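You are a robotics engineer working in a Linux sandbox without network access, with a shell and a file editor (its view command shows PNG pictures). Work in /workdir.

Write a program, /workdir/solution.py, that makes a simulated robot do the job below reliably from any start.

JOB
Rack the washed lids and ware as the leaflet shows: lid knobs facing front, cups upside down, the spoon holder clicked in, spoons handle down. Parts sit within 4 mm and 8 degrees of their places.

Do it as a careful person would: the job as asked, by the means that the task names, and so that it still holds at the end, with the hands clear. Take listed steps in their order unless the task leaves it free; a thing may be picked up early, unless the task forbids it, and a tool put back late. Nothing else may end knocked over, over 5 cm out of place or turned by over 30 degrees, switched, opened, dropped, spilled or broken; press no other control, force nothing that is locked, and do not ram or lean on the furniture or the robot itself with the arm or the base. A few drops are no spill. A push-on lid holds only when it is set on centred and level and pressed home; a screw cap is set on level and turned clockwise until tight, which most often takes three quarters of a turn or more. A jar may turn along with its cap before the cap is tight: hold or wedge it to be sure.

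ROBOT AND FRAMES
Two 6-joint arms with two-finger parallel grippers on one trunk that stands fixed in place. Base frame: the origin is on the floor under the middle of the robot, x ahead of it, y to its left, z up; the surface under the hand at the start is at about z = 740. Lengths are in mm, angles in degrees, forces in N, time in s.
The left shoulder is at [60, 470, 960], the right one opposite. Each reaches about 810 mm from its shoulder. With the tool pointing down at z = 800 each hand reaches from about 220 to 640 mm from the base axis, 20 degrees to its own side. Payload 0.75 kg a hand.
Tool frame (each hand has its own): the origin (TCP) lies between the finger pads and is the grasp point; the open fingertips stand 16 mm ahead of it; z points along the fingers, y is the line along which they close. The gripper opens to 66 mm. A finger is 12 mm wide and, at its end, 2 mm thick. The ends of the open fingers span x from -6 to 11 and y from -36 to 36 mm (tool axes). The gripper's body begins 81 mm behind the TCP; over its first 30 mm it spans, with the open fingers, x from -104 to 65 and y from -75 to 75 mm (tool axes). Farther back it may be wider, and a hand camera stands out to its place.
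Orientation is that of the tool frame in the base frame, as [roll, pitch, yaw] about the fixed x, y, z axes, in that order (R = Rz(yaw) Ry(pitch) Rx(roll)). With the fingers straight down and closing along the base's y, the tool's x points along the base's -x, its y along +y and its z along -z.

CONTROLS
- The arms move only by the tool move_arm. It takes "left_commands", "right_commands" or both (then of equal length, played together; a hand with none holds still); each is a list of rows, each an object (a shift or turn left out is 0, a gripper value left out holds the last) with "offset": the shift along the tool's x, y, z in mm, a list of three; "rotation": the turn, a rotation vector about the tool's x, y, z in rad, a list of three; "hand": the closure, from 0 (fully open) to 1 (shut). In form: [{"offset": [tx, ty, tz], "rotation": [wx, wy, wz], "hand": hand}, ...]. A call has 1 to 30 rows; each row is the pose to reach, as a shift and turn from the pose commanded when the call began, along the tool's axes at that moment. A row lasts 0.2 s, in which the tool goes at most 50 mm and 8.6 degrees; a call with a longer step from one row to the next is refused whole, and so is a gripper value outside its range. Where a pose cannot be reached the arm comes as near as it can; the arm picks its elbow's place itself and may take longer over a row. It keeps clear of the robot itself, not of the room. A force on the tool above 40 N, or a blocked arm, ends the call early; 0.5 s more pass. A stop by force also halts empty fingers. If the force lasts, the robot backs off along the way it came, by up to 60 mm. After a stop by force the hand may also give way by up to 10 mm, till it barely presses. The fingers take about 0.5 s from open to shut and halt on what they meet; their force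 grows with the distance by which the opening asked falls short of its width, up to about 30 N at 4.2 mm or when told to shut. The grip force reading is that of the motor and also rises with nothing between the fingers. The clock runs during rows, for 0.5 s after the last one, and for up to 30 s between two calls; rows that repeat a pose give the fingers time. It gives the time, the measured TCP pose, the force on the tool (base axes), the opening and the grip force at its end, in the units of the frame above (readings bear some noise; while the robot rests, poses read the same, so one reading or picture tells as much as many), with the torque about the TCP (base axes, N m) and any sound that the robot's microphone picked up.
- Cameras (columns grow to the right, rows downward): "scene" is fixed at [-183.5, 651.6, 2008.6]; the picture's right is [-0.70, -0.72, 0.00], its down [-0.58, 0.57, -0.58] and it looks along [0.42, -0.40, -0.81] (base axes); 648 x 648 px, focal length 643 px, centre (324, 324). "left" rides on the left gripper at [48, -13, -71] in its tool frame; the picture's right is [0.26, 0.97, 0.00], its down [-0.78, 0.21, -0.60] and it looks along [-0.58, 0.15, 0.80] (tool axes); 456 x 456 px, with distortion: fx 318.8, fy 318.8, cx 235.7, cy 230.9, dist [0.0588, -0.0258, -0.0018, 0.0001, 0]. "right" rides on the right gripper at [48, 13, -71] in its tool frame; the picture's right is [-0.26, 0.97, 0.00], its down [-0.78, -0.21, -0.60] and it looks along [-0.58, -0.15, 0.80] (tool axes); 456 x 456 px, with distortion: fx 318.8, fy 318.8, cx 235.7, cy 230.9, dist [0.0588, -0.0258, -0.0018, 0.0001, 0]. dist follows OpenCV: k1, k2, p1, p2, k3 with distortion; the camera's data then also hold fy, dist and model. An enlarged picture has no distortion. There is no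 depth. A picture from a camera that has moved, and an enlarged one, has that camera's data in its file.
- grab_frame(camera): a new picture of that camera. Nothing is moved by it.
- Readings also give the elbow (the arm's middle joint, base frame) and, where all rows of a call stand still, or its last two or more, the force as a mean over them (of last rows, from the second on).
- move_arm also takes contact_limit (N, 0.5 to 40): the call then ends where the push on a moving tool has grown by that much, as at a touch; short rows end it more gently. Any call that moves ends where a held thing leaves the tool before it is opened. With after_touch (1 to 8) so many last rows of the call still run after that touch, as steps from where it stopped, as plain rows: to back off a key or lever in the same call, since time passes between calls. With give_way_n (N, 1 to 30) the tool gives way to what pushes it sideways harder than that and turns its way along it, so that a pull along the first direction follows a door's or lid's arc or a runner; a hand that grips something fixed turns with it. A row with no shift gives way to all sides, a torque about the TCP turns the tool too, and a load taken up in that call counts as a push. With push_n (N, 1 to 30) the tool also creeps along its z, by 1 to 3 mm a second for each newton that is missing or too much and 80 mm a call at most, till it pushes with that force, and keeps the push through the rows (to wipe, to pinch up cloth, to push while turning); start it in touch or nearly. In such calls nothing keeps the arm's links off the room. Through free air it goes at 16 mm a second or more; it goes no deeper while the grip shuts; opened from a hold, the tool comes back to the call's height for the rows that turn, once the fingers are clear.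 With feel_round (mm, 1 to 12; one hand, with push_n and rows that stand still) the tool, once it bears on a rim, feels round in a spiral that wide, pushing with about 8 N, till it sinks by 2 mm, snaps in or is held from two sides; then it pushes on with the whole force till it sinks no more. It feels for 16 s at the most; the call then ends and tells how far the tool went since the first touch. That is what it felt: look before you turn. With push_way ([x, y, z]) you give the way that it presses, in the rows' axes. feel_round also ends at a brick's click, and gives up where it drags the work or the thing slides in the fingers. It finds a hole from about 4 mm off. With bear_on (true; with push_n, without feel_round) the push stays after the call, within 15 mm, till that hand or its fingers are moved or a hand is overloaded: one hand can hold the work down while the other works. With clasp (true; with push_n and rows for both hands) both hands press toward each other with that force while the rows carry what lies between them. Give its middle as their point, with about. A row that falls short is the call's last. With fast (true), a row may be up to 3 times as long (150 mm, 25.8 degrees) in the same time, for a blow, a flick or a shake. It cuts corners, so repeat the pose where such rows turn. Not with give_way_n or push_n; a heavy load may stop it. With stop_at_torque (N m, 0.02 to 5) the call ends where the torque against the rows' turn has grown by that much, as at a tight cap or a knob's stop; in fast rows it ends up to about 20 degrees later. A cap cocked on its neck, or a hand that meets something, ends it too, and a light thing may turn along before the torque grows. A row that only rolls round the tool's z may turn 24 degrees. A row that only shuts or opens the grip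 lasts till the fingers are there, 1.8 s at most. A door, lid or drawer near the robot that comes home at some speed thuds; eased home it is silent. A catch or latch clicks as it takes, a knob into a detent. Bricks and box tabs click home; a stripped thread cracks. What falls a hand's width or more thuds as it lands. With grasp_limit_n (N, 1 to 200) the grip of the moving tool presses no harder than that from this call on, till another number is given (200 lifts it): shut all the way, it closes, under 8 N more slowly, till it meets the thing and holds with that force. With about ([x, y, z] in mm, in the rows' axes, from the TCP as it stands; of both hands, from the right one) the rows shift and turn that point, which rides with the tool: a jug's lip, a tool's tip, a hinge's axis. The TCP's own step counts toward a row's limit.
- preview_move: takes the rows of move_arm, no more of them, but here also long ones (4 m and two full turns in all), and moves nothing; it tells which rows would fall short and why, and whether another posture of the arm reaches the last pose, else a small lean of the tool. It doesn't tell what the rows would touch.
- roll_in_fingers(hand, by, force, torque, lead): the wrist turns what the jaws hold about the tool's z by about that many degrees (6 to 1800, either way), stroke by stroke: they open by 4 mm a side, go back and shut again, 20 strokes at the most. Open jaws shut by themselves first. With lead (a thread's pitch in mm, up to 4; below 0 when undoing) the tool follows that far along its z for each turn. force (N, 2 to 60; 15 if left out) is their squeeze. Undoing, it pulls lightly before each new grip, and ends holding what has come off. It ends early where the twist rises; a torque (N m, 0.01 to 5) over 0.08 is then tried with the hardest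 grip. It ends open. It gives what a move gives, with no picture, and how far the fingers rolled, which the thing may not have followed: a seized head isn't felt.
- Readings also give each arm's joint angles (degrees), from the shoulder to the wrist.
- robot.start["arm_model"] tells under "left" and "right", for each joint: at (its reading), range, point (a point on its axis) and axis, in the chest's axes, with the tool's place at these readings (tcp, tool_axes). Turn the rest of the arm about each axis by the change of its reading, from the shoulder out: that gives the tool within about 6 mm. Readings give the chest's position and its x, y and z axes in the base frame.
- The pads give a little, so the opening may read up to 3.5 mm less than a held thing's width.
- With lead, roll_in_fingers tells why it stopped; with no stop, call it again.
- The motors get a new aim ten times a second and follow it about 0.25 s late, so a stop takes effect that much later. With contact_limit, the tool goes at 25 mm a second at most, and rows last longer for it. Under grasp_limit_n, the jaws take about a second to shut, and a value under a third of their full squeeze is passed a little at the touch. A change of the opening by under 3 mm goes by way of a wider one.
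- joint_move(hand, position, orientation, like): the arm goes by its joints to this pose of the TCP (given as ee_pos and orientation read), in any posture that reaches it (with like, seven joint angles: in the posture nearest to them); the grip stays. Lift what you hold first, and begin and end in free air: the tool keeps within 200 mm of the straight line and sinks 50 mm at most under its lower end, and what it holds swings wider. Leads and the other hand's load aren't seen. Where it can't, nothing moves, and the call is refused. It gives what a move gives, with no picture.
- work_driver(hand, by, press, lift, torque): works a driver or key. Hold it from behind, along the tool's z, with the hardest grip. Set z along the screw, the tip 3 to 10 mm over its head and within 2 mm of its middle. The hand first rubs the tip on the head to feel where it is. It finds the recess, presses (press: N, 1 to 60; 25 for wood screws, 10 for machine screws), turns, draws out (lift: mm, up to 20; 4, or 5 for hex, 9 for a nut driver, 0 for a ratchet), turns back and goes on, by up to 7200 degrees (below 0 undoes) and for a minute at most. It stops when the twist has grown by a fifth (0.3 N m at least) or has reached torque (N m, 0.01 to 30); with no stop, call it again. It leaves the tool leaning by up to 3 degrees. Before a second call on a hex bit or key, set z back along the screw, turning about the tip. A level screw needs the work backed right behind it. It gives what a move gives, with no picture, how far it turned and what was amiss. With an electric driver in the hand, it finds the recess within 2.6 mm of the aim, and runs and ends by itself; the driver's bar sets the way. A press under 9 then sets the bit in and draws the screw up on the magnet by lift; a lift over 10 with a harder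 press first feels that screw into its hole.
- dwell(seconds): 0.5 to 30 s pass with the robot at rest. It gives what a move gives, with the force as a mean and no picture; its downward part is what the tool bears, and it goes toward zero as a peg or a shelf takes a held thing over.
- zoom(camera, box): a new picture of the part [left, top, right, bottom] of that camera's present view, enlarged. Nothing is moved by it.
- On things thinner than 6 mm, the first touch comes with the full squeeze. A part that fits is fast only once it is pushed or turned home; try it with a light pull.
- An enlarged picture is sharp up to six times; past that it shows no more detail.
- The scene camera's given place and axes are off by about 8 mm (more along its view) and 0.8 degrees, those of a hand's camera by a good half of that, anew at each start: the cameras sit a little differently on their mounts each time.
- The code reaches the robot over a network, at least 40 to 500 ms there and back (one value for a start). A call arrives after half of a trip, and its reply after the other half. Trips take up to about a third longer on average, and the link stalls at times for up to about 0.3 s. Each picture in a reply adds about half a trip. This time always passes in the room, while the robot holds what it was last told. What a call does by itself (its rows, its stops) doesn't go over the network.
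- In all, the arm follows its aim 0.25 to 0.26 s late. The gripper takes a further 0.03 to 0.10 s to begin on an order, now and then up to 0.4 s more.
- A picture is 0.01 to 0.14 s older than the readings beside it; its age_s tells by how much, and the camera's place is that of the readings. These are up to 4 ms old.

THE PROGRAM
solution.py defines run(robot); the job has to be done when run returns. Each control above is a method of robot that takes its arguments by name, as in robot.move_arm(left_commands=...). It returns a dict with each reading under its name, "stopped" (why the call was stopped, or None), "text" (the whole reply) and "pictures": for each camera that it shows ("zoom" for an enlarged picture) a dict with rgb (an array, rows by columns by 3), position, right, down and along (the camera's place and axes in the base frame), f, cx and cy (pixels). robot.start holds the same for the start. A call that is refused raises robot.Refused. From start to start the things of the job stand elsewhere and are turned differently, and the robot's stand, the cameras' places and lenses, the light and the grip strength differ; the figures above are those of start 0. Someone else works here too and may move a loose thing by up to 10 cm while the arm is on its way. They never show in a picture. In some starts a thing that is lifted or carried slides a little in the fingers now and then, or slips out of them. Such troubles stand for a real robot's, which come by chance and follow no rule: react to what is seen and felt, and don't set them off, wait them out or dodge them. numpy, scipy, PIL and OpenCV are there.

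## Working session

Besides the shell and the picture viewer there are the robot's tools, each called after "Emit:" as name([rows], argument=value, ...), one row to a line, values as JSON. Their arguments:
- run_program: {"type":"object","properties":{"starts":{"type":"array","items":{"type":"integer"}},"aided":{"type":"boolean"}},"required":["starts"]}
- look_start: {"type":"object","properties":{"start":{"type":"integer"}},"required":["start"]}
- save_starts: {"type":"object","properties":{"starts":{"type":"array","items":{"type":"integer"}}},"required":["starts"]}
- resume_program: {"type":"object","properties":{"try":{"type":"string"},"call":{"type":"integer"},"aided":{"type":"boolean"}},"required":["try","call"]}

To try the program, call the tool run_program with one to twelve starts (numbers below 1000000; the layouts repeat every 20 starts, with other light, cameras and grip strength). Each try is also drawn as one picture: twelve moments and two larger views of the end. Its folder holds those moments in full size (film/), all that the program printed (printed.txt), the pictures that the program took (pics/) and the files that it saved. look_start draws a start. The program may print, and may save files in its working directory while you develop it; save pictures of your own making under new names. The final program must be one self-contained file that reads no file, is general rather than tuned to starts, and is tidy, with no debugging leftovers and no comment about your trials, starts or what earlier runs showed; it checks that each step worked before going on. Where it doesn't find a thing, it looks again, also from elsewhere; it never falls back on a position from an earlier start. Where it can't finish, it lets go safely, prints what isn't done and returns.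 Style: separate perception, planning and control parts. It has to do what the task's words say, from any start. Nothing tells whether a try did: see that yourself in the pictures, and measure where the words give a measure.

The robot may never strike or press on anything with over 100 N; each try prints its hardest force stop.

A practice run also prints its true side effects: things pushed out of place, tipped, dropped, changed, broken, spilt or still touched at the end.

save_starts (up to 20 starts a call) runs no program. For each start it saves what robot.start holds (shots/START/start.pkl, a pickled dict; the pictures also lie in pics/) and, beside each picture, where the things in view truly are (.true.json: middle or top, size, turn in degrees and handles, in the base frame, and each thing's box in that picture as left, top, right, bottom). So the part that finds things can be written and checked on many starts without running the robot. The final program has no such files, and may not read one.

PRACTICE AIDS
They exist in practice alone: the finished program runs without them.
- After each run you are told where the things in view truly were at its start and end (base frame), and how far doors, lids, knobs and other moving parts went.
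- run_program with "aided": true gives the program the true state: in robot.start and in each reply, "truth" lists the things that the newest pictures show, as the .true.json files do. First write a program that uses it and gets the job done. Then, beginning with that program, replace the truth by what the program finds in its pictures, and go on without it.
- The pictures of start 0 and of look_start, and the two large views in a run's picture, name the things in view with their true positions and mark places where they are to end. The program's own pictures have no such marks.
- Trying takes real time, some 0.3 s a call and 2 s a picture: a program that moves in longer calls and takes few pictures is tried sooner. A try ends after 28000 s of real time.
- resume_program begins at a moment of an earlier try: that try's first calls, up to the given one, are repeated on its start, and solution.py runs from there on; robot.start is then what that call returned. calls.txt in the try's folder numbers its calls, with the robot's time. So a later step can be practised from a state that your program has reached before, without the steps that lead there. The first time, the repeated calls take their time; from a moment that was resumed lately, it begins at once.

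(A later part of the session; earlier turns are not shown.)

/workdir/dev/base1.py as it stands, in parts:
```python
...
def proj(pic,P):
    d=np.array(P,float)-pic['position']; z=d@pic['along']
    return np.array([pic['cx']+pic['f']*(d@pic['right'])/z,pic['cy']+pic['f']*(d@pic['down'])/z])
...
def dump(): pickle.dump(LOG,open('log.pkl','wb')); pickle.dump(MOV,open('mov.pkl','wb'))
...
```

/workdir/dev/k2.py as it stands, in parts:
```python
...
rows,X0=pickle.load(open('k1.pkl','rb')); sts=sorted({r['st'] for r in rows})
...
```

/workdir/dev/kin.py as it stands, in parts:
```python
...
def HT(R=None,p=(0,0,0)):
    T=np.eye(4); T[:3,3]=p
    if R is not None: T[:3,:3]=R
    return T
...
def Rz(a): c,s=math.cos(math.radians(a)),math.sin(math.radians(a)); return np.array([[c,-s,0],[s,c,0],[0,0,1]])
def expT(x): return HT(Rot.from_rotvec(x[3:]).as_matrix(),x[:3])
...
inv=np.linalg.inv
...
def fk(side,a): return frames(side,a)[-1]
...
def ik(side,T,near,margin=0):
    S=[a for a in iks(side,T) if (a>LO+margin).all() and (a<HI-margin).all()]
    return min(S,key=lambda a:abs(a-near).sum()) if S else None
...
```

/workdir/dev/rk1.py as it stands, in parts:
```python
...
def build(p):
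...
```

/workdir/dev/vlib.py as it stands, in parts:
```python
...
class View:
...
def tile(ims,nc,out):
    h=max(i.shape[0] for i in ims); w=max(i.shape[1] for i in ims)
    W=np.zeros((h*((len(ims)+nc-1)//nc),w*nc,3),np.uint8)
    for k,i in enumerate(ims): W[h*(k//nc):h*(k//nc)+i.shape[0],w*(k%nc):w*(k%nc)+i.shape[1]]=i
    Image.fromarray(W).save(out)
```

View /tmp/a.png

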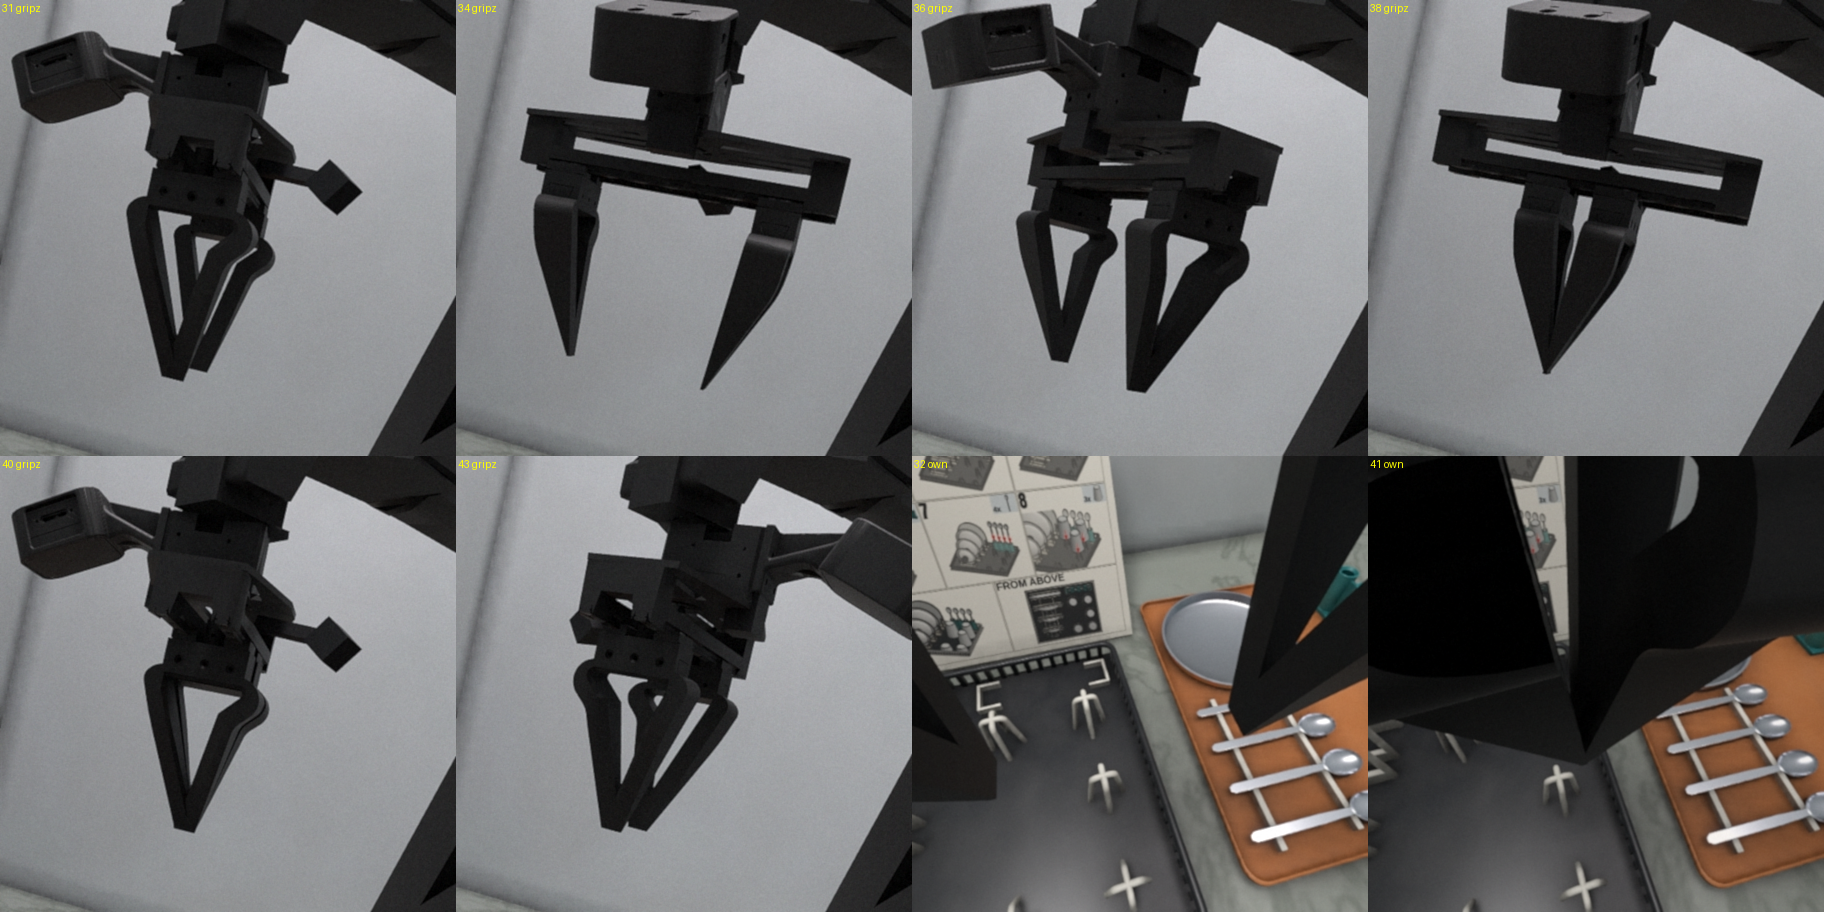

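```bash
cd /workdir
mkdir -p dev/src; cat > dev/src/10_geometry.py <<'E'
"""Racks a plate, three lids, a spoon holder, four spoons, three tumblers and two bowls as the leaflet shows.

Parts of this file: geometry, measures, perception, planning, control, and the job itself.
Lengths are in mm, angles in degrees unless a name says otherwise; poses are 4 x 4 matrices.
"""
import itertools
import math

import cv2
import numpy as np
from scipy import ndimage
from scipy.spatial.transform import Rotation

# ======================================================================================================================
# Geometry
# ======================================================================================================================

EX, EY, EZ = np.eye(3)
DEG = math.pi / 180
norm = np.linalg.norm


def unit(v):
    v = np.asarray(v, float)
    return v / np.maximum(norm(v, axis=-1, keepdims=True), 1e-9)


def shift(x=0.0, y=0.0, z=0.0):
    pose = np.eye(4)
    pose[:3, 3] = x, y, z
    return pose


def turn(axis, angle):
    """Rotation about the axis 0, 1 or 2; an array of angles gives an array of poses."""
    angle = np.asarray(angle, float) * DEG
    i, j = (axis + 1) % 3, (axis + 2) % 3
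    pose = np.zeros(angle.shape + (4, 4))
    pose[..., axis, axis] = pose[..., 3, 3] = 1
    pose[..., i, i] = pose[..., j, j] = np.cos(angle)
    pose[..., j, i] = np.sin(angle)
    pose[..., i, j] = -pose[..., j, i]
    return pose


def rot_x(angle):
    return turn(0, angle)


def rot_y(angle):
    return turn(1, angle)


def rot_z(angle):
    return turn(2, angle)


def frame(origin, z, x=None):
    """The pose at origin whose z is the given one and whose x is nearest to the given one."""
    z = unit(z)
    if x is None:
        x = EX if abs(z[0]) < 0.9 else EY
    y = unit(np.cross(z, x))
    pose = shift(*origin)
    pose[:3, :3] = np.c_[np.cross(y, z), y, z]
    return pose


def inverse(pose):
    out = np.zeros_like(pose)
    out[..., :3, :3] = np.swapaxes(pose[..., :3, :3], -1, -2)
    out[..., :3, 3] = -np.einsum("...ij,...j->...i", out[..., :3, :3], pose[..., :3, 3])
    out[..., 3, 3] = 1
    return out


def apply(pose, points):
    """Points (n, 3) under one pose or under each of many; a single point (3,) under one pose."""
    points = np.asarray(points, float)
    if points.ndim == 1:
        return pose[..., :3, :3] @ points + pose[..., :3, 3]
    return points @ np.swapaxes(pose[..., :3, :3], -1, -2) + pose[..., None, :3, 3]


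def from_twist(twist):
    """Pose from [shift, rotation vector in degrees]."""
    twist = np.asarray(twist, float)
    pose = np.zeros(twist.shape[:-1] + (4, 4))
    pose[..., :3, :3] = Rotation.from_rotvec(twist[..., 3:] * DEG).as_matrix()
    pose[..., :3, 3] = twist[..., :3]
    pose[..., 3, 3] = 1
    return pose


def to_twist(pose):
    return np.concatenate([pose[..., :3, 3], Rotation.from_matrix(pose[..., :3, :3]).as_rotvec() / DEG], -1)


def between(a, b, share):
    """The pose that share of the straight way from a to b."""
    return a @ from_twist(np.multiply.outer(share, to_twist(inverse(a) @ b)))


def angle_between(a, b):
    return math.acos(np.clip(unit(a) @ unit(b), -1, 1)) / DEG


def heading(pose):
    return math.atan2(pose[1, 0], pose[0, 0]) / DEG


def circle(count):
    angle = (np.arange(count) + 0.5) * 2 * math.pi / count
    return np.c_[np.cos(angle), np.sin(angle), np.zeros(count)]


def grid(*ranges):
    return np.array(list(itertools.product(*ranges)), float)


class Solids:
    """A set of boxes and cylinders, for distances and lines of sight. A cylinder's axis is its own z."""

    def __init__(self, poses=(), halves=(), rounds=()):
        self.poses = np.reshape(poses, (-1, 4, 4))
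        self.halves = np.reshape(halves, (-1, 3))
        self.rounds = np.array(rounds, bool)

    @staticmethod
    def box(corner, opposite):
        corner, opposite = np.array(corner, float), np.array(opposite, float)
        return Solids(shift(*(corner + opposite) / 2), abs(opposite - corner) / 2, [False])

    @staticmethod
    def rod(start, end, radius):
        start, end = np.array(start, float), np.array(end, float)
        return Solids(frame((start + end) / 2, end - start), [radius, radius, norm(end - start) / 2], [True])

    @staticmethod
    def disc(radius, low, high):
        return Solids.rod([0, 0, low], [0, 0, high], radius)

    @staticmethod
    def join(parts):
        parts = [Solids(), *parts]
        return Solids(*(np.concatenate([getattr(p, key) for p in parts]) for key in ("poses", "halves", "rounds")))

    def __add__(self, other):
        return Solids.join([self, other])

    def moved(self, pose):
        return Solids(pose @ self.poses, self.halves, self.rounds)

    def grown(self, by):
        return Solids(self.poses, np.maximum(self.halves + by, 0.01), self.rounds)

    def only(self, chosen):
        return Solids(self.poses[chosen], self.halves[chosen], self.rounds[chosen])

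    def _local(self, points):
        return (points[None] - self.poses[:, None, :3, 3]) @ self.poses[:, :3, :3]

    def distances(self, points):
        """Signed distance of each point from each solid, as (solids, points)."""
        local = abs(self._local(points))
        local[self.rounds, :, 0] = np.hypot(local[self.rounds, :, 0], local[self.rounds, :, 1])
        local[self.rounds, :, 1] = -1e6
        local -= self.halves[:, None]
        return norm(np.maximum(local, 0), axis=2) + np.minimum(local.max(2), 0)

    def gap(self, balls, far=60.0):
        """The least distance, at most far, from balls given as rows [x, y, z, radius]."""
        if not len(balls) or not len(self.rounds):
            return far
        middle = (balls[:, :3].min(0) + balls[:, :3].max(0)) / 2
        extent = (norm(balls[:, :3] - middle, axis=1) + balls[:, 3]).max()
        near = self.only(self.distances(middle[None])[:, 0] < extent + far)
        return float((near.distances(balls[:, :3]) - balls[:, 3]).min(initial=far))

    def hide(self, eye, points):
        """Which of the points are hidden from the eye."""
        if not len(points) or not len(self.rounds):
            return np.zeros(len(points), bool)
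        start = self._local(eye[None])
        way = self._local(points) - start
        way[abs(way) < 1e-9] = 1e-9
        first, second = (-self.halves[:, None] - start) / way, (self.halves[:, None] - start) / way
        enter, leave = np.minimum(first, second).max(2), np.maximum(first, second).min(2)
        a = (way[..., :2] ** 2).sum(2)
        b = (way[..., :2] * start[..., :2]).sum(2)
        root = b * b - a * ((start[..., :2] ** 2).sum(2) - self.halves[:, :1] ** 2)
        half = np.sqrt(np.maximum(root, 0))
        rounds = self.rounds[:, None]
        enter = np.where(rounds, np.maximum(enter, (-b - half) / a), enter)
        leave = np.where(rounds, np.minimum(leave, (-b + half) / a), leave)
        return ((enter < leave) & (enter < 1) & (leave > 0)).any(0)


def ball_chain(start, end, first_radius, last_radius, count):
    share = np.linspace(0, 1, count)[:, None]
    return (1 - share) * np.r_[start, first_radius] + share * np.r_[end, last_radius]


def ball_ring(radius, height, ball, count):
    return np.c_[circle(count) * radius + [0, 0, height], np.full(count, ball)]


def move_balls(pose, balls):
    return np.c_[apply(pose, balls[:, :3]), balls[:, 3]]
E
cat > dev/src/20_robot.py <<'E'


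# ======================================================================================================================
# Measures of the robot
# ======================================================================================================================

SIDES = ("left", "right")
MIRROR = {"left": -1, "right": 1}
DOWN = rot_y(180)
JOINT_LOW = np.array([-175.0, -104, 2, -175, -105, -175])
JOINT_HIGH = np.array([175.0, 70, 178, 175, 126, 175])
JOINT_AXES = (2, 1, 1, 0, 1, 0)
UPPER_ARM, ELBOW_OFFSET, FOREARM, HAND_LENGTH = 300.0, 59.55, 300.0, 200.0
LINKS = [np.eye(4), np.eye(4), shift(ELBOW_OFFSET, 0, UPPER_ARM) @ rot_y(-90), shift(200), shift(100), shift(70)]
FLANGE_TO_TOOL = shift(130) @ rot_y(90)
LINK_MASSES = [(1, 0.79, (20, 0, 260)), (2, 0.32, (105, 0, 0)), (3, 0.41, (51, 0, 0)), (4, 0.115, (47, 0, 10)),
               (5, 0.59, (66, 0, 14))]
FULL_OPENING = 66.0
FINGERTIP = 16.0


def camera_mount(side):
    """A hand camera's nominal pose in the tool frame."""
    sign = MIRROR[side]
    return frame([48.0, 12.8 * sign, -70.8], [-0.5768, -0.1526 * sign, 0.8025], [-0.256 * sign, 0.9667, 0])


def link_poses(joints):
    """Poses of the six links and the tool in the shoulder's frame, as (..., 7, 4, 4)."""
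    joints = np.asarray(joints, float)
    poses, pose = [], np.eye(4)
    for i, (link, axis) in enumerate(zip(LINKS, JOINT_AXES)):
        pose = pose @ link @ turn(axis, joints[..., i])
        poses.append(pose)
    return np.stack(poses + [pose @ FLANGE_TO_TOOL], -3)


def tool_pose(joints):
    return link_poses(joints)[..., 6, :, :]


def solve_joints(pose):
    """Both wrist postures (..., 2, 6) that give a tool pose in the shoulder's frame; NaN where it is out of reach."""
    wrist = pose[..., :3, 3] - HAND_LENGTH * pose[..., :3, 2]
    out = np.hypot(wrist[..., 0], wrist[..., 1])
    span = np.hypot(out, wrist[..., 2])
    upper, bend = math.hypot(UPPER_ARM, ELBOW_OFFSET), math.atan2(ELBOW_OFFSET, UPPER_ARM) / DEG
    span = np.where((span > 30) & (span < upper + FOREARM), span, np.nan)
    waist = np.arctan2(wrist[..., 1], wrist[..., 0]) / DEG
    rise = np.arctan2(wrist[..., 2], out) + np.arccos((upper ** 2 + span ** 2 - FOREARM ** 2) / (2 * upper * span))
    shoulder = 90 - bend - rise / DEG
    elbow = 180 + bend - np.arccos((upper ** 2 + FOREARM ** 2 - span ** 2) / (2 * upper * FOREARM)) / DEG
    rest = rot_y(90 - shoulder - elbow) @ rot_z(-waist) @ pose @ rot_y(-90)
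    return np.stack([np.stack([waist, shoulder, elbow,
                               np.arctan2(sign * rest[..., 1, 0], -sign * rest[..., 2, 0]) / DEG,
                               sign * np.arccos(np.clip(rest[..., 0, 0], -1, 1)) / DEG,
                               np.arctan2(sign * rest[..., 0, 1], sign * rest[..., 0, 2]) / DEG], -1)
                     for sign in (1, -1)], -2)


def nearest_joints(pose, near):
    """The posture for a pose that is nearest to the given one, its rolls unwrapped towards it."""
    options = near + (solve_joints(pose) - near + 180) % 360 - 180
    return options[np.argmin(np.nan_to_num(abs(options - near).sum(1), nan=1e9))]


def gravity_torques(joints):
    """What the arm's own weight puts on each joint, in N m."""
    poses = link_poses(joints)
    torques = np.zeros(6)
    for link, mass, centre in LINK_MASSES:
        levers = (apply(poses[link], centre) - poses[:link + 1, :3, 3]) / 1000
        axes = poses[np.arange(link + 1), :3, JOINT_AXES[:link + 1]]
        torques[:link + 1] += (np.cross(levers, [0, 0, -9.81 * mass]) * axes).sum(1)
    return torques


def finger_balls(opening):
    """Both fingers in the tool frame. Each is a wedge-shaped frame of two struts."""
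    parts = []
    for sign in (-1, 1):
        for tip, middle, root in ((-3.5, -7.0, -17.0), (3.5, 9.0, 25.0)):
            ends = [[x, sign * (opening / 2 + y), z] for x, y, z in ((tip, 1.3, 14.2), (middle, 6.5, -10), (root, 15, -52))]
            parts += [ball_chain(ends[0], ends[1], 1.9, 5.0, 7)[:-1], ball_chain(ends[1], ends[2], 5.0, 10.0, 6)]
        parts.append(ball_chain([-8, sign * (opening / 2 + 15), -68], [14, sign * (opening / 2 + 15), -68], 13, 13, 2))
    return np.vstack(parts)


def hand_balls(side):
    """The gripper without its fingers: rail, motor, bracket and camera."""
    return np.vstack([ball_chain([-8, -60, -92], [-8, 60, -92], 18, 18, 7), ball_chain([16, -60, -92], [16, 60, -92], 18, 18, 7),
                      ball_chain([0, 0, -120], [0, 0, -200], 34, 36, 4), ball_chain([-40, 0, -118], [-60, 0, -118], 18, 18, 2),
                      np.c_[grid([-90, -72], [-11, 11], [-112, -104]), np.full(8, 17)],
                      ball_chain([32, 13 * MIRROR[side], -85], [55, 13 * MIRROR[side], -81], 10, 14, 2)])


def hand_solids(opening):
    """The gripper as something that blocks the view, in the tool frame."""
    parts = [Solids.box([-24, -76, -108], [32, 76, -76]), Solids.box([-104, -23, -128], [-40, 23, -88]),
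             Solids.rod([0, 0, -108], [0, 0, -200], 34)]
    for sign in (-1, 1):
        for tip, root in ((-1.0, -17.0), (1.0, 25.0)):
            ends = [np.array([tip, sign * (opening / 2 + 1), 17.0]), np.array([root, sign * (opening / 2 + 15), -56.0])]
            for low, high, radius in ((0, 0.25, 5.5), (0.25, 0.55, 8.5), (0.55, 1.0, 12.0)):
                parts.append(Solids.rod(ends[0] + low * (ends[1] - ends[0]), ends[0] + high * (ends[1] - ends[0]), radius))
    return Solids.join(parts)


def limb_ends(links):
    """Upper arm, elbow and forearm as (start, end, radius), from the link poses."""
    bend = apply(links[1], [0, 0, UPPER_ARM])
    points = links[:, :3, 3]
    return [(points[1], bend, 40), (bend, points[2], 50), (points[2], apply(links[2], [240, 0, 0]), 42),
            (apply(links[2], [200, 0, 0]), apply(links[3], [125, 0, 0]), 46)]
E
cat > dev/m1.py <<'E'
# calibrate start 0 from run 005 with the old tools and keep the result for measuring shapes
import sys; sys.argv=['x','rS']
exec(open('k2.py').read())
g=lambda n:x[names[n][0]:names[n][0]+names[n][1]]
out={}
for st in sts:
    Tr=[r['Tr'] for r in rows if r['st']==st][0]; k=g(f'rack{st}'); out[st]=dict(rack=Tr@HT(Rz(k[2]),[k[0],k[1],0]),true=Tr)
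    for s in('left','right'):
        B=HT(None,shoulder(s)); B=B@expT(g(f'S{st}{s}')*[1,1,1,.01745,.01745,.01745])@inv(B)
        out[st][s]=dict(B=B,o=g(f'o{st}{s}'),X=expT(g(f'x{st}{s}')*[1,1,1,.01745,.01745,.01745])@X0[s],X0=X0[s])
pickle.dump((out,g('scale'),g('off')),open('cal.pkl','wb'))
E
cd dev; python3 m1.py | tail -1 >/dev/null; cat > m2.py <<'E'
from k1 import *
CAL,_,_=pickle.load(open('cal.pkl','rb'))
def tool(st,s,T,near):
    c=CAL[st][s]; return CAL[st]['true']@inv(CAL[st]['rack'])@c['B']@fk(s,ik(s,T,near,-5)+c['o'])
def calview(l,st=0):
    v=View(l['pic']); s=l['cam']; c=CAL[st][s]; v.tool=tool(st,s,v.T0@inv(c['X0']),joints(l['state'],s)); v.T=v.tool@c['X']; return v
if __name__=='__main__':
    ns={}; exec(open('src/10_geometry.py').read()+open('src/20_robot.py').read(),ns)
    a=np.array([20,10,70,30,60,-40.]); print(abs(ns['shift'](60,-470,960)@ns['tool_pose'](a)-fk('right',a)).max(), ns['solve_joints'](ns['tool_pose'](a)), ns['gravity_torques'](a)-torques('right',a))
    L=pickle.load(open('/workdir/runs/006_start0/log.pkl','rb')); ims=[]
    for i in(30,33,35,37,39,42):
        v=calview(L[i+1]); o=L[i]['other']; T=tool(0,'right',pose(o,'right'),joints(o,'right'))
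        B=np.vstack([ns['finger_balls'](o['right_width']),ns['hand_balls']('right')]); P=app(T,B[:,:3]); u=v.proj(P); z=app(inv(v.T),P)[:,2]
        im=cv2.resize((255*(v.rgb/255.)**.6).astype(np.uint8),None,fx=1.4,fy=1.4)
        for q,r in zip(u,B[:,3]*v.f/z): cv2.circle(im,tuple(np.round(q*1.4*16).astype(int)),int(r*1.4*16),(255,0,0),1,cv2.LINE_AA,4)
        ims.append(im[::-1,::-1]); print(o['right_width'])
    tile(ims,3,'/tmp/a.png')
E
python3 m2.py | tail -n +3
```

```text
2.2737367544323206e-13 [[  20.   10.   70.   30.   60.  -40.]
 [  20.   10.   70. -150.  -60.  140.]] [ 0.  0.  0. -0.  0. -0.]
65.9
65.9
65.9
0.0
0.0
33.1
```

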